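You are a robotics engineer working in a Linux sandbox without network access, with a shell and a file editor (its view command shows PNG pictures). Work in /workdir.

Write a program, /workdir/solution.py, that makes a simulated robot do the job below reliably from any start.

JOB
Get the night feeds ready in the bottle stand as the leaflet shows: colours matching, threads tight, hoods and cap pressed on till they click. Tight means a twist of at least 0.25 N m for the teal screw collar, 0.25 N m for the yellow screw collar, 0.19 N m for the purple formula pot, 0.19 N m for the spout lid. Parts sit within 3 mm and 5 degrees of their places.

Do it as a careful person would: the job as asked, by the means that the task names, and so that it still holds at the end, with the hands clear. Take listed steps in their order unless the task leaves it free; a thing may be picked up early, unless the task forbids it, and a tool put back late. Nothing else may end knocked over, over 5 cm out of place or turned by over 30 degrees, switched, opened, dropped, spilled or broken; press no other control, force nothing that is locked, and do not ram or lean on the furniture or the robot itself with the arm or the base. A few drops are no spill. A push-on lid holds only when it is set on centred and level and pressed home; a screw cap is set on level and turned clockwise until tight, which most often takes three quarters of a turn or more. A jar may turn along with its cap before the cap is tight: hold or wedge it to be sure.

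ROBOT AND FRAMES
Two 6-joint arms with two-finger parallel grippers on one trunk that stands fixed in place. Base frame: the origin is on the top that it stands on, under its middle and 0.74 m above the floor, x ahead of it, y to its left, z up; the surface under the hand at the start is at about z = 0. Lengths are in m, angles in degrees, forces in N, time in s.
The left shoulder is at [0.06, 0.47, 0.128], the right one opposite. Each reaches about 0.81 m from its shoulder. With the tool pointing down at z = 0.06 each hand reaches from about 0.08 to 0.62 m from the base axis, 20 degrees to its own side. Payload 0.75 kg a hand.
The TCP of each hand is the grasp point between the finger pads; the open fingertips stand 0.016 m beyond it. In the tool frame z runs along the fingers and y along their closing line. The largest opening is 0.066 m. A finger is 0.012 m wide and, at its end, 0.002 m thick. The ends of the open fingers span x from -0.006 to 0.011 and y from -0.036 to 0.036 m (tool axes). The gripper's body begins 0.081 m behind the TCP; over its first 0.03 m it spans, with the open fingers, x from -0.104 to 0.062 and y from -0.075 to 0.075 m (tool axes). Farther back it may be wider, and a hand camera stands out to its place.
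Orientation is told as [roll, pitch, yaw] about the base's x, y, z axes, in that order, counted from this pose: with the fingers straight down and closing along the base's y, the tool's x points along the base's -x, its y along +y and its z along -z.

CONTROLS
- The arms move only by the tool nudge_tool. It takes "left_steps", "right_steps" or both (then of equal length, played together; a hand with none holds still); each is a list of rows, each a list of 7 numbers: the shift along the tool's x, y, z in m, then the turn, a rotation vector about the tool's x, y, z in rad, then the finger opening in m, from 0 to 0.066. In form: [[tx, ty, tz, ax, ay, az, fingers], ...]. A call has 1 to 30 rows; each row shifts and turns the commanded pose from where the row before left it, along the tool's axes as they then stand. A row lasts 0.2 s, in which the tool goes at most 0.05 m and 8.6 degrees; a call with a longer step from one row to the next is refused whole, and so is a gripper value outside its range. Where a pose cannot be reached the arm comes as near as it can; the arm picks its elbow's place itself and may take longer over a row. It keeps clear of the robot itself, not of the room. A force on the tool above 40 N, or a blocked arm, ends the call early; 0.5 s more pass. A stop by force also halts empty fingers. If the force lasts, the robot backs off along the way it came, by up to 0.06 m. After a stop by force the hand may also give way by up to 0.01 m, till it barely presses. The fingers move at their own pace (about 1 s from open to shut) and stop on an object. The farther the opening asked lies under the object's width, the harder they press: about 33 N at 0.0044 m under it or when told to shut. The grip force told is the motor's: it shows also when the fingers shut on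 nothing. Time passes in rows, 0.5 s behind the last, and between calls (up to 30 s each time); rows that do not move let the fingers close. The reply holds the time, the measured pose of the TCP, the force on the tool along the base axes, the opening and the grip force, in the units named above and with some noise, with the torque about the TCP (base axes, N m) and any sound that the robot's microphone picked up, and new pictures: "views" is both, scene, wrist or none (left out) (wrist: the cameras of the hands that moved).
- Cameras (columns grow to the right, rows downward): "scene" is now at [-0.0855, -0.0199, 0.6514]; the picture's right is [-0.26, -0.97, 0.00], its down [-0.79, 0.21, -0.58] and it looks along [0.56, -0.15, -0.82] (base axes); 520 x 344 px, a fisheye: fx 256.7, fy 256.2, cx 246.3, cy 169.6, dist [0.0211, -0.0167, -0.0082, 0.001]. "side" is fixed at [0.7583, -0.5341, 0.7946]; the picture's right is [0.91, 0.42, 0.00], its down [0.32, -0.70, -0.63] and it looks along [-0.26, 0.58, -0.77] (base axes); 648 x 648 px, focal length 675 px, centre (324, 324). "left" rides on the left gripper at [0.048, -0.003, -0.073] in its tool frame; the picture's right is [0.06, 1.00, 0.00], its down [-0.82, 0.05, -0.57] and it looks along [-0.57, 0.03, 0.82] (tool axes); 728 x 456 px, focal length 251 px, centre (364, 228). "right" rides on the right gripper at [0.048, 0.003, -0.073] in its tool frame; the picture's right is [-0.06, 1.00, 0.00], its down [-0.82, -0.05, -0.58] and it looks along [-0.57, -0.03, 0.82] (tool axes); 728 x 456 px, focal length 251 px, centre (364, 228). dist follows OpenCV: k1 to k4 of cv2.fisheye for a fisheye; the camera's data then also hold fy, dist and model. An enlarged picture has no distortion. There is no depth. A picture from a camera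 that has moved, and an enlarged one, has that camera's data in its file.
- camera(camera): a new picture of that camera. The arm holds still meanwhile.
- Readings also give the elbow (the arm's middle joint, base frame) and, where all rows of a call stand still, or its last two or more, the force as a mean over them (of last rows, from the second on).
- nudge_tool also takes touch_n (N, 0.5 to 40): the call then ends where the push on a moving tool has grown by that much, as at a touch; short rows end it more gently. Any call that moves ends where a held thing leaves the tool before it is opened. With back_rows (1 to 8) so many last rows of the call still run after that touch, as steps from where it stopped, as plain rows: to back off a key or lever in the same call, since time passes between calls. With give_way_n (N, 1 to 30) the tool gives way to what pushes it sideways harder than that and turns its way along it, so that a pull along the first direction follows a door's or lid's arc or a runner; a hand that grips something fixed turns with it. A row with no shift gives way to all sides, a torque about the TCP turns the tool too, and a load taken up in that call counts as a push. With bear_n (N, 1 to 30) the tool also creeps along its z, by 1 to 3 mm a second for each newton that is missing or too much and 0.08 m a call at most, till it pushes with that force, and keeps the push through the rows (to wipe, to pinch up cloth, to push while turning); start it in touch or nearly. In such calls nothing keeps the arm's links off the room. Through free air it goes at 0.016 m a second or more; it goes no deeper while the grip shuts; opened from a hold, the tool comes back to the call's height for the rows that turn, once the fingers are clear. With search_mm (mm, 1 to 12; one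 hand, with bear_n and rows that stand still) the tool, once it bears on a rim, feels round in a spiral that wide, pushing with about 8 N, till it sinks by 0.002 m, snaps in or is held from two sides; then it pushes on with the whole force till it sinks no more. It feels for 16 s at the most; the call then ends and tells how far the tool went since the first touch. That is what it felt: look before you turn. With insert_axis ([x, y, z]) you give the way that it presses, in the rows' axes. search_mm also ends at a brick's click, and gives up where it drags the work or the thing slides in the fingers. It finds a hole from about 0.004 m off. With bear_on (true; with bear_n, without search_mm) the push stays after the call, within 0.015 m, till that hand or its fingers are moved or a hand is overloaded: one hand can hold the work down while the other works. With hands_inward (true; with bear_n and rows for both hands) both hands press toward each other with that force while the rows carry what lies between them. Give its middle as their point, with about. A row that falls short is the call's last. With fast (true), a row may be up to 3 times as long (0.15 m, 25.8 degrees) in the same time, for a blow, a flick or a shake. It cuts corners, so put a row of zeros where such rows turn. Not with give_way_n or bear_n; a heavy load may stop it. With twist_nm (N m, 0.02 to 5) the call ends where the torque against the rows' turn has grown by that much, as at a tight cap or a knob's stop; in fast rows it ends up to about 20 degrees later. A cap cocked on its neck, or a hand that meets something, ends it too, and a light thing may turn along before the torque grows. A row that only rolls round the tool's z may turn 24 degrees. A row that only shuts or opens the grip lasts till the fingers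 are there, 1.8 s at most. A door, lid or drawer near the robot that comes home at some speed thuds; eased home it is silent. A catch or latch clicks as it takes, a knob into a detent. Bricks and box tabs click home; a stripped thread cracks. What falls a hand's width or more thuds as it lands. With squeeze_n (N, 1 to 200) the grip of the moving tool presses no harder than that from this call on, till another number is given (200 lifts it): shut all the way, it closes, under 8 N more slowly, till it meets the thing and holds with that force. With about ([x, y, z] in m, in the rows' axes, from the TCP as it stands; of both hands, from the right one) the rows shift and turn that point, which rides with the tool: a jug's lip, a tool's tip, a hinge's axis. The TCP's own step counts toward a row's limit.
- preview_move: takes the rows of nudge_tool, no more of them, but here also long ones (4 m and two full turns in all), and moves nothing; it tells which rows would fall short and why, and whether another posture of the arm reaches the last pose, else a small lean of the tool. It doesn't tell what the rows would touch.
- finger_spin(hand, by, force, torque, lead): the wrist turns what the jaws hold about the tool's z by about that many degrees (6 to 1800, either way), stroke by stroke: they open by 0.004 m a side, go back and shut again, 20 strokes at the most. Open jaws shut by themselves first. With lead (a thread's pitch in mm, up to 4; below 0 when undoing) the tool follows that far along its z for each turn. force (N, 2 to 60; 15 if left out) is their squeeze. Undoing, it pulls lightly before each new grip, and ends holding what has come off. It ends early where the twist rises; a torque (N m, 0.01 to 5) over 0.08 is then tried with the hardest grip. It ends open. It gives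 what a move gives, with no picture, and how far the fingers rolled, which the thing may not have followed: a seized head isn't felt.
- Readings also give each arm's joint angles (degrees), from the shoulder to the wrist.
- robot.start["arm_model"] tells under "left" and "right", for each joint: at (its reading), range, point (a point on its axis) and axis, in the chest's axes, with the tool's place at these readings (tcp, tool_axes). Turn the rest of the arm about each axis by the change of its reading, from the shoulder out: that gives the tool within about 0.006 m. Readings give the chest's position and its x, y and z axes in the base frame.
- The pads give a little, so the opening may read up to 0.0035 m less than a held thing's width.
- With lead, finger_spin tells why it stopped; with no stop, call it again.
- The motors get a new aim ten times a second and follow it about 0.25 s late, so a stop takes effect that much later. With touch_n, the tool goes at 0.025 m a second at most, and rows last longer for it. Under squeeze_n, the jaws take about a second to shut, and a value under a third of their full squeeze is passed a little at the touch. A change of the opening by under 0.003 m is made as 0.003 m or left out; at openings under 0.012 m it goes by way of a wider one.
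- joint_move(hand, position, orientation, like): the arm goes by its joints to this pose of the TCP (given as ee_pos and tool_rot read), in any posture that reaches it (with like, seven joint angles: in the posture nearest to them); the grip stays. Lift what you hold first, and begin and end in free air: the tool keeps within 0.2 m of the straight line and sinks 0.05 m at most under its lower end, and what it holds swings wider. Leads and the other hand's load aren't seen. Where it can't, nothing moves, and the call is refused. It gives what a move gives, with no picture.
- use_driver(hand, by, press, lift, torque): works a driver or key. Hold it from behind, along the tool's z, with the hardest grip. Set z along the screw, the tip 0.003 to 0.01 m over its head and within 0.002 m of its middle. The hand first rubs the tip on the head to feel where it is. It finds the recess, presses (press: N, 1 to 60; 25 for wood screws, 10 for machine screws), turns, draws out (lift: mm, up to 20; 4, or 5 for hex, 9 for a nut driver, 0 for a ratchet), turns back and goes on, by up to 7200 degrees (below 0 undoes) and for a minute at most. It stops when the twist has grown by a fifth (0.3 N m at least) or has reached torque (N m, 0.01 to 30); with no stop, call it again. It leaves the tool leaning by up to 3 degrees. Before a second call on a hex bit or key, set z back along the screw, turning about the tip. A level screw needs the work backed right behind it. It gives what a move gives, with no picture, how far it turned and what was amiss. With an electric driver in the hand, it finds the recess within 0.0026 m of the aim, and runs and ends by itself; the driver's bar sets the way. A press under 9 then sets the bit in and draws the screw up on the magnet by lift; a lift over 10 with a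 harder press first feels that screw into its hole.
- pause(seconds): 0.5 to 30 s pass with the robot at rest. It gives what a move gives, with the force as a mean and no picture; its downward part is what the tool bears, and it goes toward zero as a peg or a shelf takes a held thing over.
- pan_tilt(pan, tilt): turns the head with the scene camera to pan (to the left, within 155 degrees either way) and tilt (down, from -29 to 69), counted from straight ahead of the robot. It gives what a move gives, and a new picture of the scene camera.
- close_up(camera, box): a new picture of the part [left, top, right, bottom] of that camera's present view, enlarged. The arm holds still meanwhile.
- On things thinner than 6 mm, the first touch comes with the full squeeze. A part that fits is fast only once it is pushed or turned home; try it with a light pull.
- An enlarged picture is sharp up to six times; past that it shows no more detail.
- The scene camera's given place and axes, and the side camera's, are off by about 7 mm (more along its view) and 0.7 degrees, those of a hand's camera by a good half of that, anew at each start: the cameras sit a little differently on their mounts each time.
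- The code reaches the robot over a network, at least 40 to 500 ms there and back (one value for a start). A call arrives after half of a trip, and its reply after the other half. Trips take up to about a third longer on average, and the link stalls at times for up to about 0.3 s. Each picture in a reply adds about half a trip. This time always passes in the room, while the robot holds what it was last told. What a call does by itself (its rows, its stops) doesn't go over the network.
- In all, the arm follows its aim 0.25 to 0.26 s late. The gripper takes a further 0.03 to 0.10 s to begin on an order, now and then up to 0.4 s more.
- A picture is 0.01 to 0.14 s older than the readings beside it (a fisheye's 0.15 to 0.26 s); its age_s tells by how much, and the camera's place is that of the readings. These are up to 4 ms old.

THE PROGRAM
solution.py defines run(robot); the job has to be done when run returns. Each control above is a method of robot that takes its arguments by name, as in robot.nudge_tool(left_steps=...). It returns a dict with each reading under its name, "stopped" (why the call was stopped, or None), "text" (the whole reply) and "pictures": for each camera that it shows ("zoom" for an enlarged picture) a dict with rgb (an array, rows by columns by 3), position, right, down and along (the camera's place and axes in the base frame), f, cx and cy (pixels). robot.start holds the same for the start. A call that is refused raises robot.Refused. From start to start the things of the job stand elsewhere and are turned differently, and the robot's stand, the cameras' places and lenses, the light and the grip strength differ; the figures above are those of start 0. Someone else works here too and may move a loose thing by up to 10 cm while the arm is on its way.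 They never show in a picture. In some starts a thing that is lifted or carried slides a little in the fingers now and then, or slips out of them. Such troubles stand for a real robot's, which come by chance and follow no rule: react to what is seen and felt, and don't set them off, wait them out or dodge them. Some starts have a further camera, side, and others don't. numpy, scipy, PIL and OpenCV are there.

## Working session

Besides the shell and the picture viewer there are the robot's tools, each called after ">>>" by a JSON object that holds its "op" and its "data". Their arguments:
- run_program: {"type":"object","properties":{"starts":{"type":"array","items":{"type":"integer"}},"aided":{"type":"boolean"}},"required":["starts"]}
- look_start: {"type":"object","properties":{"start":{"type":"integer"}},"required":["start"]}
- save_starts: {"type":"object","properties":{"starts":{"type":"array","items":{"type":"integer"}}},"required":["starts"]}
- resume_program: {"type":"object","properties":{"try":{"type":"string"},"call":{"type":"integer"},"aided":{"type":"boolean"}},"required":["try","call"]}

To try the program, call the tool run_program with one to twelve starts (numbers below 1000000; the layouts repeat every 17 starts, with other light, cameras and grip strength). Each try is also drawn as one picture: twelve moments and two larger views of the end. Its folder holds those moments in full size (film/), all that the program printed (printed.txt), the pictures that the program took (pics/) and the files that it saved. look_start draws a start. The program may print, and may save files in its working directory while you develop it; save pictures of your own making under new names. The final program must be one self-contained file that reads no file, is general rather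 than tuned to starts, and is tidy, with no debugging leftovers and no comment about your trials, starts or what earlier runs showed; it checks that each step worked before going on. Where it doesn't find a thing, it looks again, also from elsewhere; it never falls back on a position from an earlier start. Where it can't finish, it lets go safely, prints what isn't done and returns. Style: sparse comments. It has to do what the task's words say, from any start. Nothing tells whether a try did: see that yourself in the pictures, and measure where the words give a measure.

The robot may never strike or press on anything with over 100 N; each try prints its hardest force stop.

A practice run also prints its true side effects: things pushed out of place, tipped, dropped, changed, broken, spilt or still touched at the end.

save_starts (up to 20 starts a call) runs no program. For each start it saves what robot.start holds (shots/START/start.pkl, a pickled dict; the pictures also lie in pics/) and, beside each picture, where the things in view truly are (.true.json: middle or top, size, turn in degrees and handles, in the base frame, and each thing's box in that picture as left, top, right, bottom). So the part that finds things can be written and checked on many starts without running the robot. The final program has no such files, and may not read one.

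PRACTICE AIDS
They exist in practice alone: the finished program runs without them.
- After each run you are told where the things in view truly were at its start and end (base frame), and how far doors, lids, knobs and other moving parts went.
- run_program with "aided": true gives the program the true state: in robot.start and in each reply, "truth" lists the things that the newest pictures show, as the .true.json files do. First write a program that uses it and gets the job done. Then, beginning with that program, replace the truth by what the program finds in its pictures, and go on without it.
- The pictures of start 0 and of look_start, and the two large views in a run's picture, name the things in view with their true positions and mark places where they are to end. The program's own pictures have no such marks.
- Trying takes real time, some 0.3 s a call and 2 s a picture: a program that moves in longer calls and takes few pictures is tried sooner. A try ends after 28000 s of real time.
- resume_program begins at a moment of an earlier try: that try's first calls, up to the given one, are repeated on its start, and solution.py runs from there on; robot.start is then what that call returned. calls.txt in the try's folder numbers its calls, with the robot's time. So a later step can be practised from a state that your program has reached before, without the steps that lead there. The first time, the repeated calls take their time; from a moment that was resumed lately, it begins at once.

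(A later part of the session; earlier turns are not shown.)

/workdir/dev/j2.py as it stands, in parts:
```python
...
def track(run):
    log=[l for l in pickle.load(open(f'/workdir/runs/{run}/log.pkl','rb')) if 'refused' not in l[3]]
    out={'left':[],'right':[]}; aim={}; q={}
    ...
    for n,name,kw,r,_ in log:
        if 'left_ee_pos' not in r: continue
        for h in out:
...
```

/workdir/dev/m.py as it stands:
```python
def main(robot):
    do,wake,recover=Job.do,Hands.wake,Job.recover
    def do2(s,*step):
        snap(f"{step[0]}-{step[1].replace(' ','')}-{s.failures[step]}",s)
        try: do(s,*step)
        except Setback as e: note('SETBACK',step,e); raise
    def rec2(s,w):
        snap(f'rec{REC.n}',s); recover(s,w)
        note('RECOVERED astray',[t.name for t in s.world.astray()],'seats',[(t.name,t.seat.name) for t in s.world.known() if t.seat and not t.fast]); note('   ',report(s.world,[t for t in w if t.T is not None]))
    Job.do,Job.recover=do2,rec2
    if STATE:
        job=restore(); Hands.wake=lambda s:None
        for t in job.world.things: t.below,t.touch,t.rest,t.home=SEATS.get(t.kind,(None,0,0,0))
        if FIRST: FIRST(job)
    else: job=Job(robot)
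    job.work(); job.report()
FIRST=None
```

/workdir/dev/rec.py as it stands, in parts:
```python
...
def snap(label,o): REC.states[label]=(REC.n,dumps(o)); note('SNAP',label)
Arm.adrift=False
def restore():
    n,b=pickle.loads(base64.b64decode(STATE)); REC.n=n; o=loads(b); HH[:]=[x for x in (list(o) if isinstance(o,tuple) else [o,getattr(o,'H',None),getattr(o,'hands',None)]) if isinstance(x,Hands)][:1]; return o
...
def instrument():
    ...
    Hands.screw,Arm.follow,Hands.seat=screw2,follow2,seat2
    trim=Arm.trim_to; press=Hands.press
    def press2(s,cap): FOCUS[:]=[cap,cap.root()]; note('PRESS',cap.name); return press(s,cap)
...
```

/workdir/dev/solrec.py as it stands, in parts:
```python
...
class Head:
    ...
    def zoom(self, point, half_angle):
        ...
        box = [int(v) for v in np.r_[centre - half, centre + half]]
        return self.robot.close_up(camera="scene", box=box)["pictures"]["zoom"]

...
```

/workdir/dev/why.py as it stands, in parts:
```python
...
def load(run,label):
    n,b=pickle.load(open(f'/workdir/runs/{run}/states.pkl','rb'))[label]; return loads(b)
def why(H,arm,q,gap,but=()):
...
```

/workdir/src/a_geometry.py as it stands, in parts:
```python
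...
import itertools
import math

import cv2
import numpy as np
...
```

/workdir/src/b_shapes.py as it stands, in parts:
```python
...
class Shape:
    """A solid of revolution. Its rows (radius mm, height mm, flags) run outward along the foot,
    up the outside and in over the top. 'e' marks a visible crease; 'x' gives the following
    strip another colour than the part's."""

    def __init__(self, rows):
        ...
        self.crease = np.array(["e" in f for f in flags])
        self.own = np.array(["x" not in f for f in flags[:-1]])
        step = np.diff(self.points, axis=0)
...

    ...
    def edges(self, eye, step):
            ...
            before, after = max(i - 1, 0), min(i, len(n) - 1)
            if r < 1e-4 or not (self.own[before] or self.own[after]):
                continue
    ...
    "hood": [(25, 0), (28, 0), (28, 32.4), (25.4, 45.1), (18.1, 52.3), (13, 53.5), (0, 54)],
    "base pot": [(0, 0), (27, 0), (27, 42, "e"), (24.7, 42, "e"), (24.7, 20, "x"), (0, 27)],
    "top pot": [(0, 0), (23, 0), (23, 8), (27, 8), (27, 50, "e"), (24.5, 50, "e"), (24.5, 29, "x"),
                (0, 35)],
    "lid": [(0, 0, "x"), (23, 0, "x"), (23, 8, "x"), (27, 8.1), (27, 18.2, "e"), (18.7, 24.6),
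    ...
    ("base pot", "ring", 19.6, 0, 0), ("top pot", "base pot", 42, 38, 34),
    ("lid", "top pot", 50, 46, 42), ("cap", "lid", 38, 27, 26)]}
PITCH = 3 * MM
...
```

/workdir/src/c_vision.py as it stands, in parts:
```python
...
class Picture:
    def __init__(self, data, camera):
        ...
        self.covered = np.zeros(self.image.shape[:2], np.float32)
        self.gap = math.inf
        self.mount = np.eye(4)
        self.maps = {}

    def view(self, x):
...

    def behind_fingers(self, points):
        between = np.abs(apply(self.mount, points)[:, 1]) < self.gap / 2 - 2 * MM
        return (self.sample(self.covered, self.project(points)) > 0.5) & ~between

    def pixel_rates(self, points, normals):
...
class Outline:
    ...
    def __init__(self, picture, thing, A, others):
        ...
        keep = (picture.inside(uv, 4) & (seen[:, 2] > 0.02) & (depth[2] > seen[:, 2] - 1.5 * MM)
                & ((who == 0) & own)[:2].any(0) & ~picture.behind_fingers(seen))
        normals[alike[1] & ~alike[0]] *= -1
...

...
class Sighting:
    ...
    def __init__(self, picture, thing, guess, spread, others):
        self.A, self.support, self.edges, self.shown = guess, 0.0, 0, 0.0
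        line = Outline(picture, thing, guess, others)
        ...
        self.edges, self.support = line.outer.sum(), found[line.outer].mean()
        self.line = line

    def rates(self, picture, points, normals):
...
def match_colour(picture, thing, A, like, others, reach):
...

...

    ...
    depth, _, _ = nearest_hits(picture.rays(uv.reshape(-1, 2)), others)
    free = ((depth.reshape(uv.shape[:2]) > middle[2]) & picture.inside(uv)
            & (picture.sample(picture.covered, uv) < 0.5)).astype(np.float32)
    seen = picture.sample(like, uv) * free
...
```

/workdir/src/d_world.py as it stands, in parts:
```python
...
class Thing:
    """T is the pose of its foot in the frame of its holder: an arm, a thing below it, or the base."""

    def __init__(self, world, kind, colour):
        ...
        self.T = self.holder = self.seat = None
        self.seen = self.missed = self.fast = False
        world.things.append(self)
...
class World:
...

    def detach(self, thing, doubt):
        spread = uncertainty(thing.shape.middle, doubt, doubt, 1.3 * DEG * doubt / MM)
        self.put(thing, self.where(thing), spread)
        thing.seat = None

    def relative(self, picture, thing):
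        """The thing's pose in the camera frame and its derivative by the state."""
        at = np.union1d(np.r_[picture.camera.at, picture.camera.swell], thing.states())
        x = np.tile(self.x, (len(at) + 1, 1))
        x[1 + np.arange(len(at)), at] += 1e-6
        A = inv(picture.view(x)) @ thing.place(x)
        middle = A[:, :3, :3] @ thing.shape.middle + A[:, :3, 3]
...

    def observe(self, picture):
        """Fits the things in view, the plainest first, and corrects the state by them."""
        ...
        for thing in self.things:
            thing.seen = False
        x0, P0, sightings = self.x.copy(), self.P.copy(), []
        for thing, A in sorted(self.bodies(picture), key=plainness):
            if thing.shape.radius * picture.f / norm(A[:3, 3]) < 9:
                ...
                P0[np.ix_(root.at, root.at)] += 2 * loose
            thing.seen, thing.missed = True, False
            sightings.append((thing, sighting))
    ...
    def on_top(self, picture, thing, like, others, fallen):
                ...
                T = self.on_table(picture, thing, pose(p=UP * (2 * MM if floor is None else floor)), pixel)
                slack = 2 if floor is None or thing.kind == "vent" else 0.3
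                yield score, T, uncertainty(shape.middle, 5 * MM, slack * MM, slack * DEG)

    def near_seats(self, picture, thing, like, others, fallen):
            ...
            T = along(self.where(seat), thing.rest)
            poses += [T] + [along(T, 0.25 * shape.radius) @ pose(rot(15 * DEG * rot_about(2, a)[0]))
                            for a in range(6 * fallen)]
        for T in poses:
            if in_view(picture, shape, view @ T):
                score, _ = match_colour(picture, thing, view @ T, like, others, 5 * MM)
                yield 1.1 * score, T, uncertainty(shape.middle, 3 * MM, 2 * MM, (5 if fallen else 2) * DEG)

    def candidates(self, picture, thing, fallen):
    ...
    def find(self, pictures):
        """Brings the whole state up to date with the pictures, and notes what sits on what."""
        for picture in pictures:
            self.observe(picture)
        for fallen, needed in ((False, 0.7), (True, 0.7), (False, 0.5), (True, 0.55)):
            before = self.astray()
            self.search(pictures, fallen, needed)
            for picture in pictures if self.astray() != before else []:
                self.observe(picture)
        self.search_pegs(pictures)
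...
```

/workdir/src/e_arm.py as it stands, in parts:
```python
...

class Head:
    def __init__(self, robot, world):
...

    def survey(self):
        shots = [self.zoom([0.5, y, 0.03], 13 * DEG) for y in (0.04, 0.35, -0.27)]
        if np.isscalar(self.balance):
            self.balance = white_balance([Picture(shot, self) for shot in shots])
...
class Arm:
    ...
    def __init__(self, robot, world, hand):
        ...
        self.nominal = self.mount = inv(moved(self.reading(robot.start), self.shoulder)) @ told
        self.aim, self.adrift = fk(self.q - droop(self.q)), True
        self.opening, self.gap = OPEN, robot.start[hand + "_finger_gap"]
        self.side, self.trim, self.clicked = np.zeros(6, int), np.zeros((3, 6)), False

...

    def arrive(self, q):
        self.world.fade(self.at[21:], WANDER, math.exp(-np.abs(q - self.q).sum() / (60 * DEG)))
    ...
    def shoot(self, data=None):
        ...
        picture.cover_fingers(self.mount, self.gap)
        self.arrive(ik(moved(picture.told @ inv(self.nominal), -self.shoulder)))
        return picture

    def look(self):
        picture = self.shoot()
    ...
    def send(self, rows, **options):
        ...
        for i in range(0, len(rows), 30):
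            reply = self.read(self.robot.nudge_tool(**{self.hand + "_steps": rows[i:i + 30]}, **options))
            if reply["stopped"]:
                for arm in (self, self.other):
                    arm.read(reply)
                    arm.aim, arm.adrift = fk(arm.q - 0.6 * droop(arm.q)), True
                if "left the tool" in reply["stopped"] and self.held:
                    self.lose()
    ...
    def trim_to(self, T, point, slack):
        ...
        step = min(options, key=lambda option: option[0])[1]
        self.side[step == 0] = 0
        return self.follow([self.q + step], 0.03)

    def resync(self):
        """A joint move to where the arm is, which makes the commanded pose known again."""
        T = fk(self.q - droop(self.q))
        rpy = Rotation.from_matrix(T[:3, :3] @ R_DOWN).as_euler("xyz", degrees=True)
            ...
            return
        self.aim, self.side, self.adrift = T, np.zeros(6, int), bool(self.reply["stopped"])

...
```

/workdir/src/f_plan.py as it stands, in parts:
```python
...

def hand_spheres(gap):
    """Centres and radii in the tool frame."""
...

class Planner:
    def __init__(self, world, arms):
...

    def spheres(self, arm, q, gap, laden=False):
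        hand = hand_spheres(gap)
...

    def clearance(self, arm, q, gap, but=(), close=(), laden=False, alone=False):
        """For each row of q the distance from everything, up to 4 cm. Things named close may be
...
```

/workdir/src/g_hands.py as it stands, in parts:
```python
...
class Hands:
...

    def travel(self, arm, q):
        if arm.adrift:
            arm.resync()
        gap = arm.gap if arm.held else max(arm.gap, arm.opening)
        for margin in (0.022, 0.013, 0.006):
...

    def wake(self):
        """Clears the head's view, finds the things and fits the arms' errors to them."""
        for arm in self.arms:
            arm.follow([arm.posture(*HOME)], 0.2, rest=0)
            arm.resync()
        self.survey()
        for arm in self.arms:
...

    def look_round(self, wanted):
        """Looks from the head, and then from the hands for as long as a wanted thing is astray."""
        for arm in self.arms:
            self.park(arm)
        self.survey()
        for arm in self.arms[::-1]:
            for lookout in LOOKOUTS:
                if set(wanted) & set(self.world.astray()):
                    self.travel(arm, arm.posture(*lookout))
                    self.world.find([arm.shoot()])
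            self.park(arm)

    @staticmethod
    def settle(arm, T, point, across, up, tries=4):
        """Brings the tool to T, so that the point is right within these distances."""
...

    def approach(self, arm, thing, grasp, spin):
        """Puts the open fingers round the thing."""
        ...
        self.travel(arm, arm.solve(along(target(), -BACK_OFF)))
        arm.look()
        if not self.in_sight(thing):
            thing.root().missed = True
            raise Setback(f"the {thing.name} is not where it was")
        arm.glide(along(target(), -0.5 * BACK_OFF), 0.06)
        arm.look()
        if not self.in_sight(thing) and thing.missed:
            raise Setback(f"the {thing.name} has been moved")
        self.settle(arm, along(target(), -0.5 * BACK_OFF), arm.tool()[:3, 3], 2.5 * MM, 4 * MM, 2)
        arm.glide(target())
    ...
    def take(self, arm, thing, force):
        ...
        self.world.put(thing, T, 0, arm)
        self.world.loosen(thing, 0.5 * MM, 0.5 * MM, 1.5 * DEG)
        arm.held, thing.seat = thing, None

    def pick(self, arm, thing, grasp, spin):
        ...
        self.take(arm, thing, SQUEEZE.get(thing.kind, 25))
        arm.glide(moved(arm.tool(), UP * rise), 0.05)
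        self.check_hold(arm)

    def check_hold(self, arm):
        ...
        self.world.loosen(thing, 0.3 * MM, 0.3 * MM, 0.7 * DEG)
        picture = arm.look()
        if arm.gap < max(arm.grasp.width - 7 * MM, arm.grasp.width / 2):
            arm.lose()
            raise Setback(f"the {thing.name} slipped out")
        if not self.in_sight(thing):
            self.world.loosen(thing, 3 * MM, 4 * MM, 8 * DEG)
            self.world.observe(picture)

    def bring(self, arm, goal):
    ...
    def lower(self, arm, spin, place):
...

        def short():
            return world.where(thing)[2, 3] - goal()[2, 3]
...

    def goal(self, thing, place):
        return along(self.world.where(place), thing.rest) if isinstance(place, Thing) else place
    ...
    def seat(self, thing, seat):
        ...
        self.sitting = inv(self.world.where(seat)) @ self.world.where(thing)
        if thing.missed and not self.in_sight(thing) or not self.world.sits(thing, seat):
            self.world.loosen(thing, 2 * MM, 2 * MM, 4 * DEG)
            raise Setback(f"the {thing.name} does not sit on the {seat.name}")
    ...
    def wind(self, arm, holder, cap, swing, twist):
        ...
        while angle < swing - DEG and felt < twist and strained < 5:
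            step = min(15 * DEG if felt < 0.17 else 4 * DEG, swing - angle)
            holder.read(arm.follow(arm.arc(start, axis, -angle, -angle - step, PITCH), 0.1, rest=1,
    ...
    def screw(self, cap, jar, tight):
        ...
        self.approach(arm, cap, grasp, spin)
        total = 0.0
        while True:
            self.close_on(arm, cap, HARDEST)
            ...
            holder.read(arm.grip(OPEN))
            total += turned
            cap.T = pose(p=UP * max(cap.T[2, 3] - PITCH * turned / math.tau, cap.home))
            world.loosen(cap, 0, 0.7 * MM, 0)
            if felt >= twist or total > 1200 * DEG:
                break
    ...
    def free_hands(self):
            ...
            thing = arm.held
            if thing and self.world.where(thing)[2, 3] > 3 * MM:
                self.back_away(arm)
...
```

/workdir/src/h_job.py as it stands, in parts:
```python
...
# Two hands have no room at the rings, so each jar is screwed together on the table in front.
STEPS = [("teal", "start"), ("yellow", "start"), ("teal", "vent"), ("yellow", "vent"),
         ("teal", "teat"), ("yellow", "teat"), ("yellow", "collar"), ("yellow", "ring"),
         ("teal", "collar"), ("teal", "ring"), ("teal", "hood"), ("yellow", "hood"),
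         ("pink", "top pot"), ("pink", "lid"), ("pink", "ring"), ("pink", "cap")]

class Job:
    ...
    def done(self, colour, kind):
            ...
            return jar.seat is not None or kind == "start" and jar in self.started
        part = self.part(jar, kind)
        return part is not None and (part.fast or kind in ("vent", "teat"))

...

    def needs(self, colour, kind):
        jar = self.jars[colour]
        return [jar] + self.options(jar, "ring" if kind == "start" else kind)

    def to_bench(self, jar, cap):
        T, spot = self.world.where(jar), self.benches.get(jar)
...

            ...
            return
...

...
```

View /workdir/dev/m.png

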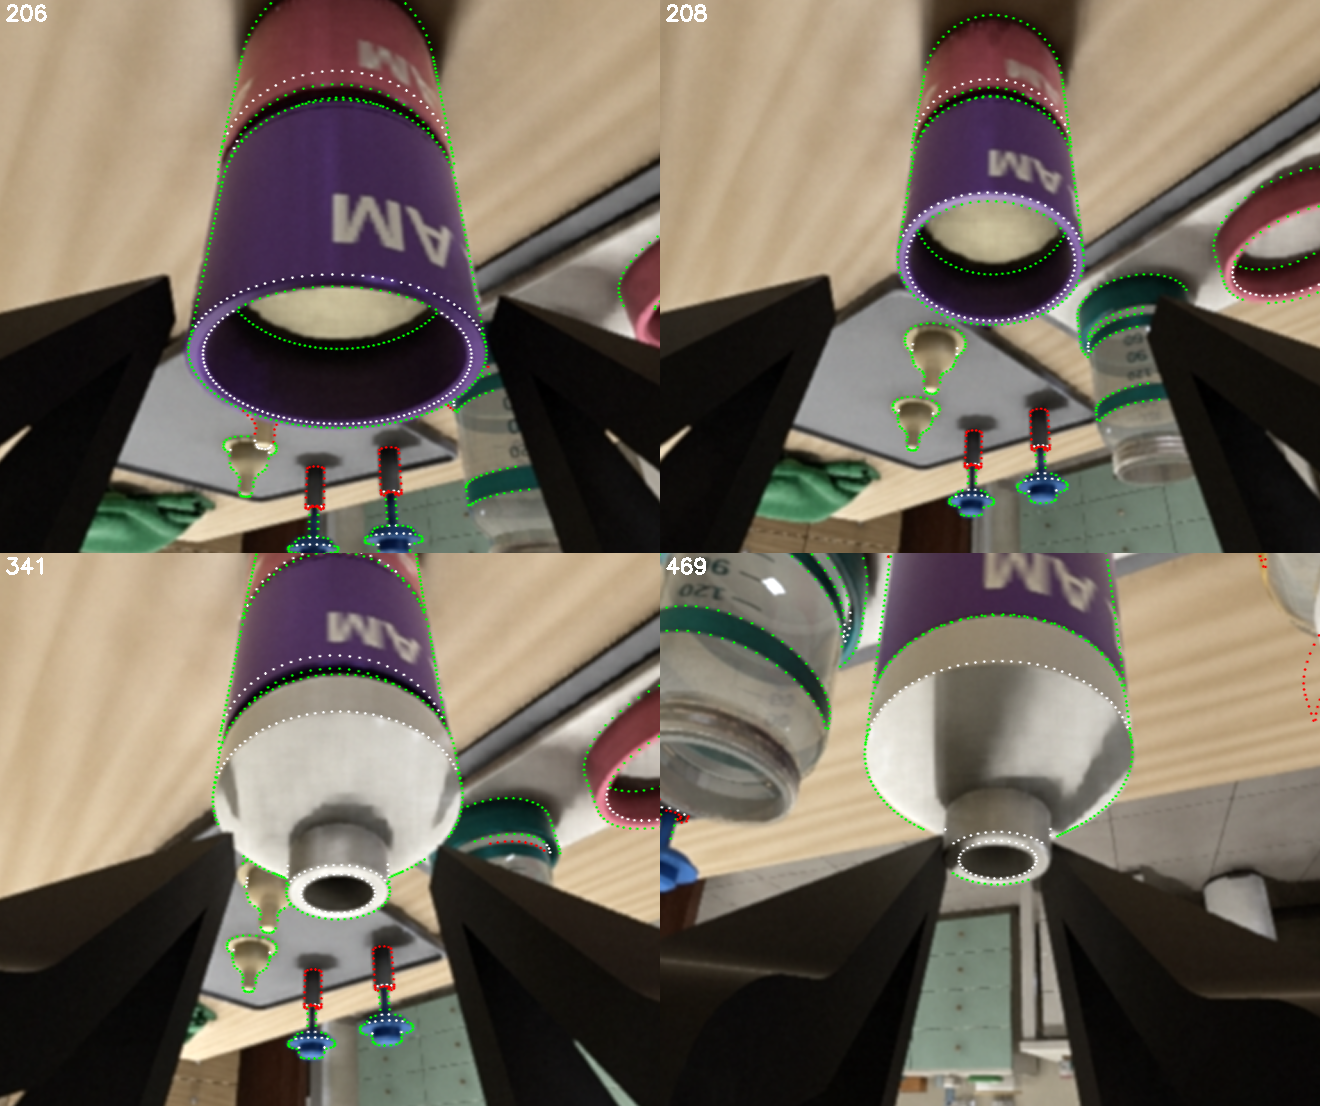

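```bash
cd /workdir && python - <<'E'
import re
def sub(f,a,b,n=1):
    s=open('src/'+f).read(); assert s.count(a)==n,(f,a,s.count(a)); open('src/'+f,'w').write(s.replace(a,b))
# shapes
sub('b_shapes.py',"""'e' marks a visible crease; 'x' gives the following
    strip another colour than the part's.\"\"\"""","""'e' marks a visible crease, 'v' an edge too vague to
    go by; 'x' gives the following strip another colour than the part's.\"\"\"""")
sub('b_shapes.py',"""        self.own = np.array(""","""        self.vague = np.array(["v" in f for f in flags])
        self.own = np.array(""")
sub('b_shapes.py',"if r < 1e-4 or not (self.own[before]","if r < 1e-4 or self.vague[i] or not (self.own[before]")
sub('b_shapes.py','(24.7, 20, "x")','(24.7, 20, "xv")')
sub('b_shapes.py','''[(0, 0), (23, 0), (23, 8), (27, 8), (27, 50, "e"), (24.5, 50, "e"), (24.5, 29, "x"),
                (0, 35)]''','''[(0, 0, "x"), (23, 0, "x"), (23, 8, "x"), (27, 8.1), (27, 50, "e"), (24.5, 50, "e"),
                (24.5, 29, "xv"), (0, 35)]''')
sub('b_shapes.py','("cap", "lid", 38, 27, 26)','("cap", "lid", 38, 30, 28)')
# vision: veil
sub('c_vision.py',"""        self.gap = math.inf
        self.mount = np.eye(4)
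        self.maps = {}
""","""        self.veil = self.covered + 9
        self.mount, self.gap, self.maps = np.eye(4), 0.0, {}
""")
sub('c_vision.py',"""    def behind_fingers(self, points):
        between = np.abs(apply(self.mount, points)[:, 1]) < self.gap / 2 - 2 * MM
        return (self.sample(self.covered, self.project(points)) > 0.5) & ~between
""","""    def cover_spheres(self, centres, radii):
        \"\"\"Notes how far away these spheres (camera frame) block the view.\"\"\"
        for i in np.argsort(-centres[:, 2]):
            if centres[i, 2] > radii[i] + 0.01:
                size = self.f * (radii[i] + 2 * MM) * norm(centres[i]) / centres[i, 2] ** 2
                cv2.circle(self.veil, self.project(centres[i]).astype(int).tolist(), int(size), centres[i, 2], -1)

    def hidden(self, points):
        uv, between = self.project(points), np.abs(apply(self.mount, points)[:, 1]) < self.gap / 2 - 2 * MM
        return (self.sample(self.covered, uv) > 0.5) & ~between | (self.sample(self.veil, uv) < points[:, 2])
""")
sub('c_vision.py',"~picture.behind_fingers(seen)","~picture.hidden(seen)")
sub('c_vision.py',"""    free = ((depth.reshape(uv.shape[:2]) > middle[2]) & picture.inside(uv)
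            & (picture.sample(picture.covered, uv) < 0.5)).astype(np.float32)""","""    depth = np.minimum(depth.reshape(uv.shape[:2]), picture.sample(picture.veil, uv))
    free = np.float32((depth > middle[2]) & picture.inside(uv) & (picture.sample(picture.covered, uv) < 0.5))""")
sub('c_vision.py',"self.A, self.support, self.edges, self.shown = guess, 0.0, 0, 0.0","self.A, self.support, self.edges = guess, 0.0, 0")
sub('c_vision.py',"        self.line = line\n","")
# spheres move to the arm
s=open('src/f_plan.py').read()
hs=s[s.index('def hand_spheres'):s.index('class Planner')]
sp=s[s.index('    def spheres('):s.index('    def clearance(')]
s=s.replace(hs,'').replace(sp,'')
s=re.sub(r'self\.spheres\((\w+), ',r'\1.spheres(',s); open('src/f_plan.py','w').write(s)
sp=sp.replace('self, arm, q','self, q').replace('arm.','self.')
sp=sp.replace("""        links = self.shoulder + np.stack([0.6 * elbow, elbow] + [elbow + s * (wrist - elbow) for s in
                                                               (0.2, 0.4, 0.55, 0.7, 0.85)], 1)
""","""        forearm = [elbow + share * (wrist - elbow) for share in (0, 0.2, 0.4, 0.55, 0.7, 0.85)]
        links = self.shoulder + np.stack([0.6 * elbow] + forearm, 1)
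""")
sub('e_arm.py','class Head:',hs+'class Head:')
sub('e_arm.py','    def arrive(self, q):',sp+'''    def cover(self, picture):
        centres, radii = self.spheres(self.q[None], self.gap)
        picture.cover_spheres(apply(inv(picture.view(self.world.x)), centres[0]), radii)

    def arrive(self, q):''')
sub('e_arm.py',"""-self.shoulder)))
        return picture
""","""-self.shoulder)))
        self.other.cover(picture)
        return picture
""")
# resync always, integrator
sub('e_arm.py',"self.aim, self.adrift = fk(self.q - droop(self.q)), True","self.aim = fk(self.q - droop(self.q))")
sub('e_arm.py',"arm.aim, arm.adrift = fk(arm.q - 0.6 * droop(arm.q)), True","arm.aim = fk(arm.q - 0.6 * droop(arm.q))")
sub('e_arm.py',"self.aim, self.side, self.adrift = T, np.zeros(6, int), bool(self.reply[\"stopped\"])","self.aim, self.side = T, np.zeros(6, int)")
sub('e_arm.py',"""        self.side[step == 0] = 0
        return self.follow([self.q + step], 0.03)
""","""        self.side[step == 0] = 0
        goal = self.q + step
        self.follow([goal], 0.03)
        stuck = (goal - self.q) * step > 0.6 * step ** 2
        self.trim[self.side, np.arange(6)] += [0.7, 0.7, 0.7, 0, 0, 0] * np.clip(step, -0.3 * DEG, 0.3 * DEG) * stuck
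""")
sub('e_arm.py','''"""A joint move to where the arm is, which makes the commanded pose known again."""''','''"""A joint move to where the arm is: it resets the commanded pose, which drifts with use."""''')
sub('g_hands.py',"""        if arm.adrift:
            arm.resync()
""","""        arm.resync()
""")
sub('g_hands.py',"""            arm.follow([arm.posture(*HOME)], 0.2, rest=0)
            arm.resync()
""","""            arm.follow([arm.posture(*HOME)], 0.2, rest=0)
""")
E
grep -n "spheres" src/*.py | cut -c1-170; sed -n 1,45p dev/dry.py
```

```text
src/c_vision.py:69:    def cover_spheres(self, centres, radii):
src/c_vision.py:70:        """Notes how far away these spheres (camera frame) block the view."""
src/e_arm.py:14:def hand_spheres(gap):
src/e_arm.py:110:    def spheres(self, q, gap, laden=False):
src/e_arm.py:111:        hand = hand_spheres(gap)
src/e_arm.py:122:        centres, radii = self.spheres(self.q[None], self.gap)
src/e_arm.py:123:        picture.cover_spheres(apply(inv(picture.view(self.world.x)), centres[0]), radii)
src/f_plan.py:65:        centres, radii = arm.spheres(q, gap, laden)
src/f_plan.py:84:    def apart(self, spheres, arm, q, gap):
src/f_plan.py:85:        """For each pose of the spheres their distance from an arm."""
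src/f_plan.py:86:        (centres, radii), (theirs, sizes) = spheres, arm.spheres(q[None], gap)
src/f_plan.py:121:            hands = [turner.spheres(turner.solve(spun(cap_pose, SPINS[row > 0]) @ grasp.T), OPEN)
import sys,json,time,pickle
from sol import *
from logs import KIND
class FakeRobot:
    def __init__(s): s.start=pickle.load(open('/workdir/shots/0/start.pkl','rb'))
T=[0]
def dry_arm():
    def follow(s,path,speed,rest=2,**k):
        path=np.vstack([s.q,path]); s.q=path[-1]; T[0]+=mileage(path)[-1]/speed+1; 
        if leeway(path).min()<-6*DEG: print('   LIMIT',(path[leeway(path).argmin()]/DEG).round())
        if not s.held: s.gap=s.opening
        if k.get('wrench') is not None and k['wrench'][2]<-15: s.clicked=True
        return {'stopped':None}
    def look(s):
        for t in s.world.things: t.seen=True
    Arm.follow=follow; Arm.look=look; Arm.read=lambda s,r:r
    def grip(s,o,**k): s.opening=s.gap=o
    Arm.grip=grip
    def close_on(s,arm,thing,force): arm.gap=arm.grasp.width; arm.opening=0
    Hands.close_on=close_on; Hands.wake=Hands.survey=lambda s:None
    def twist(s,p):
        low=[t for t in s.world.things if t.kind in TIGHT and t.holder and not t.fast and t.T[2,3]<t.home+.1*MM]
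        return (-1 if s.held else 1)*bool(low)
    Arm.twist=twist
def setup(n,dirs=None):
    job=Job(FakeRobot()); world,H=job.world,job.hands; tr=json.load(open(f'/workdir/shots/{n}/pics/000_scene.true.json'))['things']; D={}
    for a in H.arms: a.q=a.posture(*HOME); a.adrift=False
    def add(k,c,T):
        t=[t for t in world.things if (t.kind,t.colour)==(k,c) and t.T is None][0]; world.put(t,T,np.zeros((6,6))); D.setdefault(k,[]).append(t); D[c+' '+k]=t
    for t in tr:
        c=np.array(t['centre'])
        if t['name']=='bottle stand':
            a=np.radians(t['yaw']); u=np.array([np.cos(a),np.sin(a),0])
            for k,col in ((-1,'teal'),(0,'pink'),(1,'yellow')): add('ring',col,pose(p=(c+k*.085*u)*[1,1,0]+UP*STAND_FLOOR))
        elif t['name'] in KIND:
            k,col=KIND[t['name']]; k={'pink':'base pot','purple':'top pot'}.get(k,k)
            R=np.eye(3) if t['tilt']<5 else rot_about(2,(t['yaw'] if dirs is None else dirs)*DEG)@rot_about(1,t['tilt']*DEG)
            add(k,col,pose(R,c-R@SHAPES[k].middle))
    return job,H,D
def verbose():
    pick,screw,press=Hands.pick,Hands.screw,Hands.press; plan=Hands.plan; last=[0]
    def p(s,thing,place): last[0]=plan(s,thing,place); return last[0]
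    def pk(s,arm,thing,g,spin):
        r=last[0]; print(f"{thing.name.split()[-1]}:{r[1].hand[0]}{r[2].angle/DEG:.0f}w{r[2].width/MM:.0f}{'F' if r[2].T[2,0]>1e-6 else ''}({r[0]:.0f})",end=' ',flush=True); pick(s,arm,thing,g,spin)
    def sc(s,cap,jar,tw):
```

```bash
cd /workdir && cat > dev/ed.py <<'E'
import re
def sub(f,a,b,n=1):
    s=open('/workdir/src/'+f).read(); assert s.count(a)==n,(f,a,s.count(a)); open('/workdir/src/'+f,'w').write(s.replace(a,b))
def between(f,a,b,new):
    s=open('/workdir/src/'+f).read(); assert s.count(a)==1,(a,s.count(a)); i=s.index(a); j=s.index(b,i) if b else len(s); open('/workdir/src/'+f,'w').write(s[:i]+new+s[j:])
E
cd dev && python - <<'E'
from ed import *
sub('d_world.py',"self.seen = self.missed = self.fast = False","self.seen, self.turned, self.missed, self.fast = 0.0, 0.0, False, False")
sub('d_world.py','''"""T is the pose of its foot in the frame of its holder: an arm, a thing below it, or the base."""''','''"""T is the pose of its foot in the frame of its holder: an arm, a thing below it, or the base.
    seen is the share of its edges that the last picture showed, or zero."""''')
between('d_world.py',"    def detach(self","    def relative(",'''    def detach(self, thing, doubt):
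        """The thing is on its own again; just over the table or a ring's floor, it stands level."""
        T, spread = self.where(thing), uncertainty(thing.shape.middle, doubt, doubt, 1.3 * DEG * doubt / MM)
        floor = STAND_FLOOR * any(other.kind == "ring" for other in self.column(T))
        if abs(T[2, 3] - floor) < 5 * MM and tilt_of(T) < 6 * DEG and thing.kind != "vent":
            T = spun_like(pose(p=np.r_[T[:2, 3], floor]), T)
            spread = uncertainty(np.zeros(3), doubt, 0.4 * MM, 0.1 * DEG)
        self.put(thing, T, spread)
        thing.seat = None

''')
sub('d_world.py',"def observe(self, picture):","def observe(self, picture, but=()):")
sub('d_world.py',"            thing.seen = False\n","            thing.seen = 0.0\n")
sub('d_world.py',"sorted(self.bodies(picture), key=plainness)","sorted(self.bodies(picture, but), key=plainness)")
sub('d_world.py',"thing.seen, thing.missed = True, False","thing.seen, thing.missed = sighting.support, thing.missed and sighting.support < 0.6")
sub('d_world.py',"""                slack = 2 if floor is None or thing.kind == "vent" else 0.3
                yield score, T, uncertainty(shape.middle, 5 * MM, slack * MM, slack * DEG)""","""                up, tilt = (2, 2) if floor is None or thing.kind == "vent" else (0.3, 0.1)
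                yield score, T, uncertainty(shape.middle, 5 * MM, up * MM, tilt * DEG)""")
sub('d_world.py',"""            poses += [T] + [along(T, 0.25 * shape.radius) @ pose(rot(15 * DEG * rot_about(2, a)[0]))
                            for a in range(6 * fallen)]
""","""            poses += [T] + [along(T, 0.15 * shape.radius + shape.height / 2)
                            @ along(pose(rot(tilt * DEG * rot_about(2, a)[0])), -shape.height / 2)
                            for tilt, count in ((15, 6), (38, 10), (62, 14)) if fallen
                            for a in np.arange(count) * math.tau / count]
""")
sub('d_world.py',"""        for T in poses:
            if in_view(picture, shape, view @ T):
                score, _ = match_colour(picture, thing, view @ T, like, others, 5 * MM)
                yield 1.1 * score, T, uncertainty(shape.middle, 3 * MM, 2 * MM, (5 if fallen else 2) * DEG)
""","""        spread = uncertainty(shape.middle, 3 * MM, 2 * MM, (7 if fallen else 2) * DEG)
        tried = [(1.1 * match_colour(picture, thing, view @ T, like, others, 5 * MM)[0], T, spread)
                 for T in poses if in_view(picture, shape, view @ T)]
        return sorted(tried, key=lambda t: -t[0])[:10]
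""")
sub('d_world.py',"""        for picture in pictures:
            self.observe(picture)
        for fallen, needed""","""        for picture in pictures:
            self.observe(picture, but=self.astray())
        for fallen, needed""")
sub('d_world.py',"""            for picture in pictures if self.astray() != before else []:
                self.observe(picture)""","""            for picture in pictures if self.astray() != before else []:
                self.observe(picture, but=self.astray())""")
# hands
sub('g_hands.py',"""    def survey(self):
        pictures = self.head.survey()
""","""    def watch(self, thing):
        \"\"\"A look from the head, which sees what a hand hides from its own camera.\"\"\"
        picture = Picture(self.head.zoom(self.world.where(thing)[:3, 3], 13 * DEG), self.head)
        for arm in self.arms:
            arm.cover(picture)
        self.world.observe(picture)

    def survey(self):
        pictures = self.head.survey()
""")
sub('g_hands.py',"""        arm.look()
        if not self.in_sight(thing):
            thing.root().missed = True
            raise Setback(f"the {thing.name} is not where it was")
        arm.glide(along(target(), -0.5 * BACK_OFF), 0.06)
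        arm.look()
        if not self.in_sight(thing) and thing.missed:
            raise Setback(f"the {thing.name} has been moved")
""","""        picture = arm.look()
        if not self.in_sight(thing):
            self.miss(thing, picture)
        arm.glide(along(target(), -0.5 * BACK_OFF), 0.06)
        picture = arm.look()
        if not self.in_sight(thing) and thing.missed:
            self.miss(thing, picture)
""")
sub('g_hands.py',"""    def approach(self""","""    def miss(self, thing, picture):
        thing.root().missed = True
        self.world.find([picture])
        raise Setback(f"the {thing.name} is not where it was")

    def approach(self""")
sub('g_hands.py',"self.world.loosen(thing, 0.5 * MM, 0.5 * MM, 1.5 * DEG)\n        arm.held, thing.seat = thing, None","self.world.loosen(thing, 0.5 * MM, 0.5 * MM, DEG)\n        arm.held, arm.laden, thing.seat = thing, False, None")
sub('g_hands.py',"        arm.glide(moved(arm.tool(), UP * rise), 0.05)\n","        arm.glide(moved(arm.tool(), UP * rise), 0.05)\n        arm.laden = True\n")
sub('g_hands.py',"if thing and self.world.where(thing)[2, 3] > 3 * MM:","if thing and arm.laden:")
sub('e_arm.py',"self.side, self.trim, self.clicked = np.zeros(6, int), np.zeros((3, 6)), False","self.side, self.trim, self.clicked, self.laden = np.zeros(6, int), np.zeros((3, 6)), False, False")
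between('g_hands.py',"        def short():","    def goal(self",'''        def off():
            \"\"\"How far the thing is above its place, and how far beside it.\"\"\"
            shift = (world.where(thing) - goal())[:3, 3]
            return np.array([shift[2], seated * norm(shift[:2])])

        rise = self.rise_for(thing, goal())
        tool = spun(goal(rise), spin) @ arm.grasp.T
        self.travel(arm, arm.solve(spun_like(goal(rise), tool @ thing.T) @ inv(thing.T)))
        self.check_hold(arm)
        if seated and place.root().missed and not any(other.seen for other in world.column(goal())
                                                      if not other.gripped()):
            raise Setback(f"the {place.name} is not where it was")
        settle(rise, 2.5 * MM, 3 * MM)
        rim = seated * (thing.touch - thing.rest)
        for _ in range(5):
            arm.glide(self.bring(arm, goal(rim + 5 * MM)))
            self.check_hold(arm)
            if seated:
                self.watch(thing)
            settle(rim + 5 * MM, 0.8 * MM, 2.5 * MM, 6)
            for depth in [rim - 5 * MM] * (rim > 9 * MM) + [-2 * MM]:
                arm.glide(self.bring(arm, goal(depth)), 0.025)
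                if off()[0] > depth + 2.5 * MM:
                    break
            for pushes in range(3):
                if seated and place.kind != "ring":
                    world.loosen(place.root(), 0.7 * MM, 0, 0.1 * DEG)
                self.check_hold(arm)
                if off()[0] < 3 * MM and off().sum() < (4.5 * MM if pushes else 3 * MM):
                    return
                if pushes < 2:
                    down = self.bring(arm, goal(max(off()[0] - 8 * MM, 0)))
                    arm.follow([arm.solve(down)], 0.025, wrench=np.r_[-3 * UP, 0, 0, 0])
        raise Setback(f"the {thing.name} does not go down")

''')
sub('g_hands.py',"if thing.missed and not self.in_sight(thing) or not self.world.sits(thing, seat):\n","if max(part.seen for part, _ in self.world.tower(thing)) < 0.6 or not self.world.sits(thing, seat):\n            thing.missed = True\n")
sub('g_hands.py',"step = min(15 * DEG if felt < 0.17 else 4 * DEG, swing - angle)","step = min(15 * DEG if felt < 0.17 and cap.turned + angle < 670 * DEG else 4 * DEG, swing - angle)")
sub('g_hands.py',"""        total = 0.0
        while True:""","""        cap.turned %= 1200 * DEG
        while True:""")
sub('g_hands.py',"total += turned","cap.turned += turned")
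sub('g_hands.py',"total > 1200","cap.turned > 1200")
# job
sub('h_job.py','''("yellow", "start"), ("teal", "vent"), ("yellow", "vent"),
         ("teal", "teat"), ("yellow", "teat"), ("yellow", "collar"), ("yellow", "ring"),
         ("teal", "collar"), ("teal", "ring"), ("teal", "hood"), ("yellow", "hood"),
         ("pink", "top pot"), ("pink", "lid"), ("pink", "ring"), ("pink", "cap")]''','''("yellow", "start"), ("yellow", "bench"), ("teal", "vent"), ("yellow", "vent"),
         ("teal", "teat"), ("yellow", "teat"), ("yellow", "collar"), ("yellow", "ring"),
         ("teal", "bench"), ("teal", "collar"), ("teal", "ring"), ("teal", "hood"), ("yellow", "hood"),
         ("pink", "bench"), ("pink", "top pot"), ("pink", "lid"), ("pink", "ring"), ("pink", "cap")]''')
sub('h_job.py','''        part = self.part(jar, kind)
        return part is not''','''        if kind == "bench":
            return self.done(colour, "lid" if colour == "pink" else "collar") or self.at_bench(jar)
        part = self.part(jar, kind)
        return part is not''')
between('h_job.py',"    def needs(self","    def choose(",'''    def needs(self, colour, kind):
        jar = self.jars[colour]
        kind = {"start": "ring", "bench": "top pot" if colour == "pink" else "collar"}.get(kind, kind)
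        return [jar] + self.options(jar, kind)

    def at_bench(self, jar):
        if jar not in self.benches:
            return False
        T = inv(self.benches[jar]) @ self.world.where(jar)
        return norm(T[:3, 3]) < 0.015 and tilt_of(T) < 10 * DEG

''')
between('h_job.py',"""        if kind in TIGHT:
            self.to_bench""","        if not self.part(jar, kind):",'''        if kind == "bench":
            self.benches[jar] = self.hands.bench(jar, found[0])
            self.hands.carry(jar, self.benches[jar])
            if not self.at_bench(jar):
                raise Setback(f"the {jar.name} does not stand where it was put")
            return
''')
sub('h_job.py','if kind != "start" and not','if kind not in ("start", "bench") and not')
E
grep -n "seen" ../src/*.py | grep -v "^../src/c_v" | cut -c1-160
```

```text
../src/b_shapes.py:63:        """Points and tangents of the outline and the creases as seen from the eye (own frame)."""
../src/d_world.py:27:    seen is the share of its edges that the last picture showed, or zero."""
../src/d_world.py:35:        self.seen, self.turned, self.missed, self.fast = 0.0, 0.0, False, False
../src/d_world.py:185:            thing.seen = 0.0
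../src/d_world.py:209:            thing.seen, thing.missed = sighting.support, thing.missed and sighting.support < 0.6
../src/g_hands.py:92:        return any(part.seen for part, _ in self.world.tower(thing.root()))
../src/g_hands.py:194:        if seated and place.root().missed and not any(other.seen for other in world.column(goal())
../src/g_hands.py:286:        if max(part.seen for part, _ in self.world.tower(thing)) < 0.6 or not self.world.sits(thing, seat):
```

```bash
cd /workdir/dev && python - <<'E'
from ed import *
between('g_hands.py',"            for pushes in range(3):","        raise Setback(f\"the {thing.name} does not go down","""            before = math.inf
            while True:
                if seated and place.kind != "ring":
                    world.loosen(place.root(), 0.7 * MM, 0, 0.1 * DEG)
                self.check_hold(arm)
                above, beside = off()
                if above < 3 * MM and above + beside < (3 if before == math.inf else 4.5) * MM:
                    return
                if above > before - 2 * MM:
                    break
                before, down = above, self.bring(arm, goal(max(above - 8 * MM, 0)))
                arm.follow([arm.solve(down)], 0.025, wrench=np.r_[-3 * UP, 0, 0, 0])
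""")
between('g_hands.py',"    def wake(self):","    def watch(self","")
between('g_hands.py',"    def look_round(self","    @staticmethod\n    def settle",'''    def look_round(self, wanted):
        """Looks from the head, and then from the hands while they are uncalibrated or a wanted thing is astray."""
        for arm in self.arms:
            self.park(arm)
        self.survey()
        for arm in self.arms[::-1]:
            for lookout in LOOKOUTS:
                if arm.outlooks < 2 or set(wanted) & set(self.world.astray()):
                    self.travel(arm, arm.posture(*lookout))
                    arm.outlooks += arm.outlooks > 0 or arm.calibrate()
                    self.world.find([arm.shoot()])
            self.park(arm)

''')
sub('e_arm.py',"self.opening, self.gap = OPEN, robot.start[hand + \"_finger_gap\"]","self.opening, self.gap, self.outlooks = OPEN, robot.start[hand + \"_finger_gap\"], 0")
sub('e_arm.py',"""            reply = self.read(self.robot.nudge_tool(**{self.hand + "_steps": rows[i:i + 30]}, **options))
""","""            try:
                reply = self.read(self.robot.nudge_tool(**{self.hand + "_steps": rows[i:i + 30]}, **options))
            except self.robot.Refused as refusal:
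                self.aim = fk(self.q - droop(self.q))
                raise Setback(f"a move of the {self.hand} arm was refused") from refusal
""")
open('/workdir/src/g_hands.py','a').write('''
    def abandon(self, arm):
        """The last resort: straight down with the held thing till it touches, and the fingers open."""
        if arm.held:
            with suppress(Setback):
                arm.glide(moved(arm.tool(), -UP * self.world.where(arm.held)[2, 3]), 0.025, touch_n=8)
        with suppress(Setback):
            if arm.held:
                self.let_go(arm)
            self.back_away(arm)
''')
sub('h_job.py','''                print(f"While starting afresh, {setback}.")
''','''                print(f"While starting afresh, {setback}.")
        for arm in self.hands.arms:
            self.hands.abandon(arm)
''')
sub('h_job.py',"        self.hands.wake()\n","        self.recover(self.world.things)\n")
sub('h_job.py',"                return self.hands.look_round(wanted)\n","                self.hands.look_round(wanted)\n                return\n")
sub('a_geometry.py',"import math\n","import math\nfrom contextlib import suppress\n")
s=open('dry.py').read()
s=s.replace("Hands.wake=Hands.survey=lambda s:None","Hands.survey=lambda s:None; Hands.watch=lambda s,t:None; Arm.resync=lambda s:None").replace("a.adrift=False","a.outlooks=2"); open('dry.py','w').write(s)
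s=open('rec.py').read()
s=s.replace("    trim=Arm.trim_to;","""    watch=Hands.watch
    def watch2(s,thing):
        before=dumps((s,thing)); watch(s,thing); REC.est[REC.n]=before; note('  watch',report(s.world,FOCUS),'MISSED' if any(t.missed for t in s.world.things) else '',*[t.name for t in s.world.things if t.missed])
    Hands.watch=watch2
    trim=Arm.trim_to;""").replace("Arm.adrift=False\n","Arm.outlooks=2; Arm.laden=False; Thing.turned=0.\n")
open('rec.py','w').write(s)
open('m.py','w').write('''def main(robot):
    do,recover=Job.do,Job.recover; skip=[bool(STATE)]
    def do2(s,*step):
        snap(f"{step[0]}-{step[1].replace(' ','')}-{s.failures[step]}",s)
        try: do(s,*step)
        except Setback as e: note('SETBACK',step,e); raise
    def rec2(s,w):
        if skip and skip.pop(): return
        snap(f'rec{REC.n}',s); recover(s,w)
        note('RECOVERED astray',[t.name for t in s.world.astray()],'seats',[(t.name,t.seat.name) for t in s.world.known() if t.seat and not t.fast]); note('   ',report(s.world,[t for t in w if t.T is not None]))
    Job.do,Job.recover=do2,rec2
    if STATE:
        job=restore(); job.failures={s:job.failures.get(s,0) for s in STEPS}; job.hands.head.whole=None
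        for t in job.world.things: t.below,t.touch,t.rest,t.home=SEATS.get(t.kind,(None,0,0,0))
        if FIRST: FIRST(job)
    else: job=Job(robot)
    job.work(); job.report()
FIRST=None
''')
E
sed -n 1,16p ../src/a_geometry.py; sed -n 45,70p dry.py; cd .. && dev/build.sh m.py && cd dev && timeout 500 python dry.py 3
```

```text
"""Assembles the night feed set in the bottle stand, in the order of the leaflet."""
import itertools
import math
from contextlib import suppress

import cv2
import numpy as np
from scipy.sparse.csgraph import dijkstra
from scipy.spatial.distance import cdist
from scipy.spatial.transform import Rotation

# ---------------------------------------------------------------- geometry

MM = 0.001
DEG = math.pi / 180
UP = np.array([0.0, 0.0, 1.0])
    def sc(s,cap,jar,tw):
        r=s.planner.pairing(jar,s.world.where(jar),cap,s.world.where(cap)); print('[',*[f'{x[0].hand[0]}{x[1].angle/DEG:.0f}' for x in r[1:3] if x],round(r[3]/DEG),f'({r[0]:.0f})]',end=' '); screw(s,cap,jar,tw)
    Hands.plan,Hands.pick,Hands.screw=p,pk,sc
if __name__=='__main__':
    dry_arm(); verbose()
    for n in map(int,sys.argv[1:]):
        job,H,D=setup(n); T[0]=0; print('\n==',n); t0=time.time(); job.work(); job.report(); print('time',round(T[0]),round(time.time()-t0))
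2079 solution.py

== 3
bottle:r35w40(24) bottle:r30w40(20) bottle:l35w40(25) bottle:l35w40(25) vent:r35w23(24) vent:r35w23(20) teat:r35w31(21) teat:r25w31(22) collar:l30w55(20) [ l60 r35 90 (32)] bottle:l35w54(24) bottle:r35w54(22) collar:l30w55(20) [ r70 l35 112 (32)] bottle:r35w55(23) hood:l45w56(16) hood:l35w56(22) pot:r30w54(23) pot:l25w54(23) [ r60 l30 90 (26)] lid:l30w21(24) [ r60 l35 90 (32)] pot:l25w21(22) cap:l25w28(21) The night feeds are ready.
time 865 69
```

```bash
cd /workdir/dev && cat > rp.py <<'E'
import sys,pickle,time,solrec as S
from solrec import *
from t1 import overlay
from plot import grid
class R: truth=[]; n=0; t=0
S.REC=R
def load(run):
    return {l[0]:l for l in pickle.load(open(f'/workdir/runs/{run}/log.pkl','rb')) if 'refused' not in l[3]},pickle.load(open(f'/workdir/runs/{run}/states.pkl','rb'))
def pic(log,n,H):
    r=log[n][3]; (c,d),=r['pictures'].items(); d=dict(d); d['rgb']=cv2.imdecode(d['rgb'],1); R.truth=R.truth+(r.get('truth') or [])
    for a in H.arms:
        for m in range(n,0,-1):
            if 'left_ee_pos' in log[m][3]: a.read(log[m][3]); break
    return Picture(d,H.head) if c=='zoom' else [a for a in H.arms if a.hand==c][0].shoot(d)
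if __name__=='__main__':
    run,label=sys.argv[1:3]; log,st=load(run); n,b=st[label]; job=loads(b); w=job.world
    calls=[int(x) for x in sys.argv[3:] if x.isdigit()] or [m for m in sorted(log) if m>n and log[m][1]=='close_up'][:3]
    for a in job.hands.arms:
        if a.held: t=a.held; a.held=None; w.detach(t,2*MM); print('dropped',t.name)
    for t in w.things:
        if t.name.replace(' ','') in sys.argv: t.missed=True
    ps=[pic(log,m,job.hands) for m in calls]; before=w.astray(); print(calls,[t.name for t in before])
    t0=time.time(); w.find(ps); print('took',round(time.time()-t0,1),'astray',[t.name for t in w.astray()])
    for t in w.known():
        if t in before or t.missed: print(report(w,[t]),getattr(t,'score',0),t.seat and t.seat.name)
    grid([cv2.resize(overlay(p,w,1),None,fx=.6,fy=.6) for p in ps],2,'m.png')
E
python rp.py 025_start15 rec90; python rp.py 025_start0 pink-lid-1 881 882 883 884 whitelid 2>&1 | tail; grep -n "^88[0-6]" ../runs/025_start0/calls.txt
```

```text
[95, 96, 97] ['yellow bottle']
took 2.2 astray ['yellow bottle']
bottle UNSEEN s0.51/44 t8.4 true[528, 143, 62] err[-2.2 -3.8 36.5] T0 y164 0.7845839704797511 None
Traceback (most recent call last):
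  File "/workdir/dev/rp.py", line 22, in <module>
    ps=[pic(log,m,job.hands) for m in calls]; before=w.astray(); print(calls,[t.name for t in before])
        ~~~^^^^^^^^^^^^^^^^^
  File "/workdir/dev/rp.py", line 10, in pic
    r=log[n][3]; (c,d),=r['pictures'].items(); d=dict(d); d['rgb']=cv2.imdecode(d['rgb'],1); R.truth=R.truth+(r.get('truth') or [])
                 ^^^^^^
ValueError: not enough values to unpack (expected 1, got 0)
880:880 1627.7 s nudge_tool
881:881 1634.3 s nudge_tool
882:882 1634.5 s close_up
883:883 1634.8 s close_up
884:884 1635.2 s close_up
885:885 1643.0 s nudge_tool
886:886 1643.3 s camera
```

```bash
cd /workdir/dev && cat > rp2.py <<'E'
from rp import *
run,label,name=sys.argv[1:4]; log,st=load(run); n,b=st[label]; job=loads(b); w=job.world
calls=[int(x) for x in sys.argv[4:]]
t=[t for t in w.things if t.name.replace(' ','')==name][0]; t.missed=True
ps=[pic(log,m,job.hands) for m in calls]
for p in ps: w.observe(p,but=[t])
print(true_of(w,t)[1]['centre'])
for p in ps:
  for fallen in (False,True):
    others=w.bodies(p,but=[x for x,_ in w.tower(t)]); like=w.unexplained(p,p.likeness(t.colour),others); C=p.view(w.x)
    for src in (w.on_top,w.near_seats):
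        for sc,T,sp in src(p,t,like,others,fallen):
            s=Sighting(p,t,inv(C)@T,sp,others); U=C@s.A
            if sc>.3: print(fallen,src.__name__,f'{sc:.2f} {s.support:.2f}/{s.edges} -> {math.sqrt(sc*s.support):.2f}',apply(U,t.shape.middle[None])[0]/MM,round(tilt_of(T)/DEG),round(tilt_of(U)/DEG))
grid([overlay(p,w,1.5) for p in ps],2,'m.png')
E
python rp2.py 025_start15 rec90 yellowbottle 95
```

```text
[0.528, 0.143, 0.062]
```

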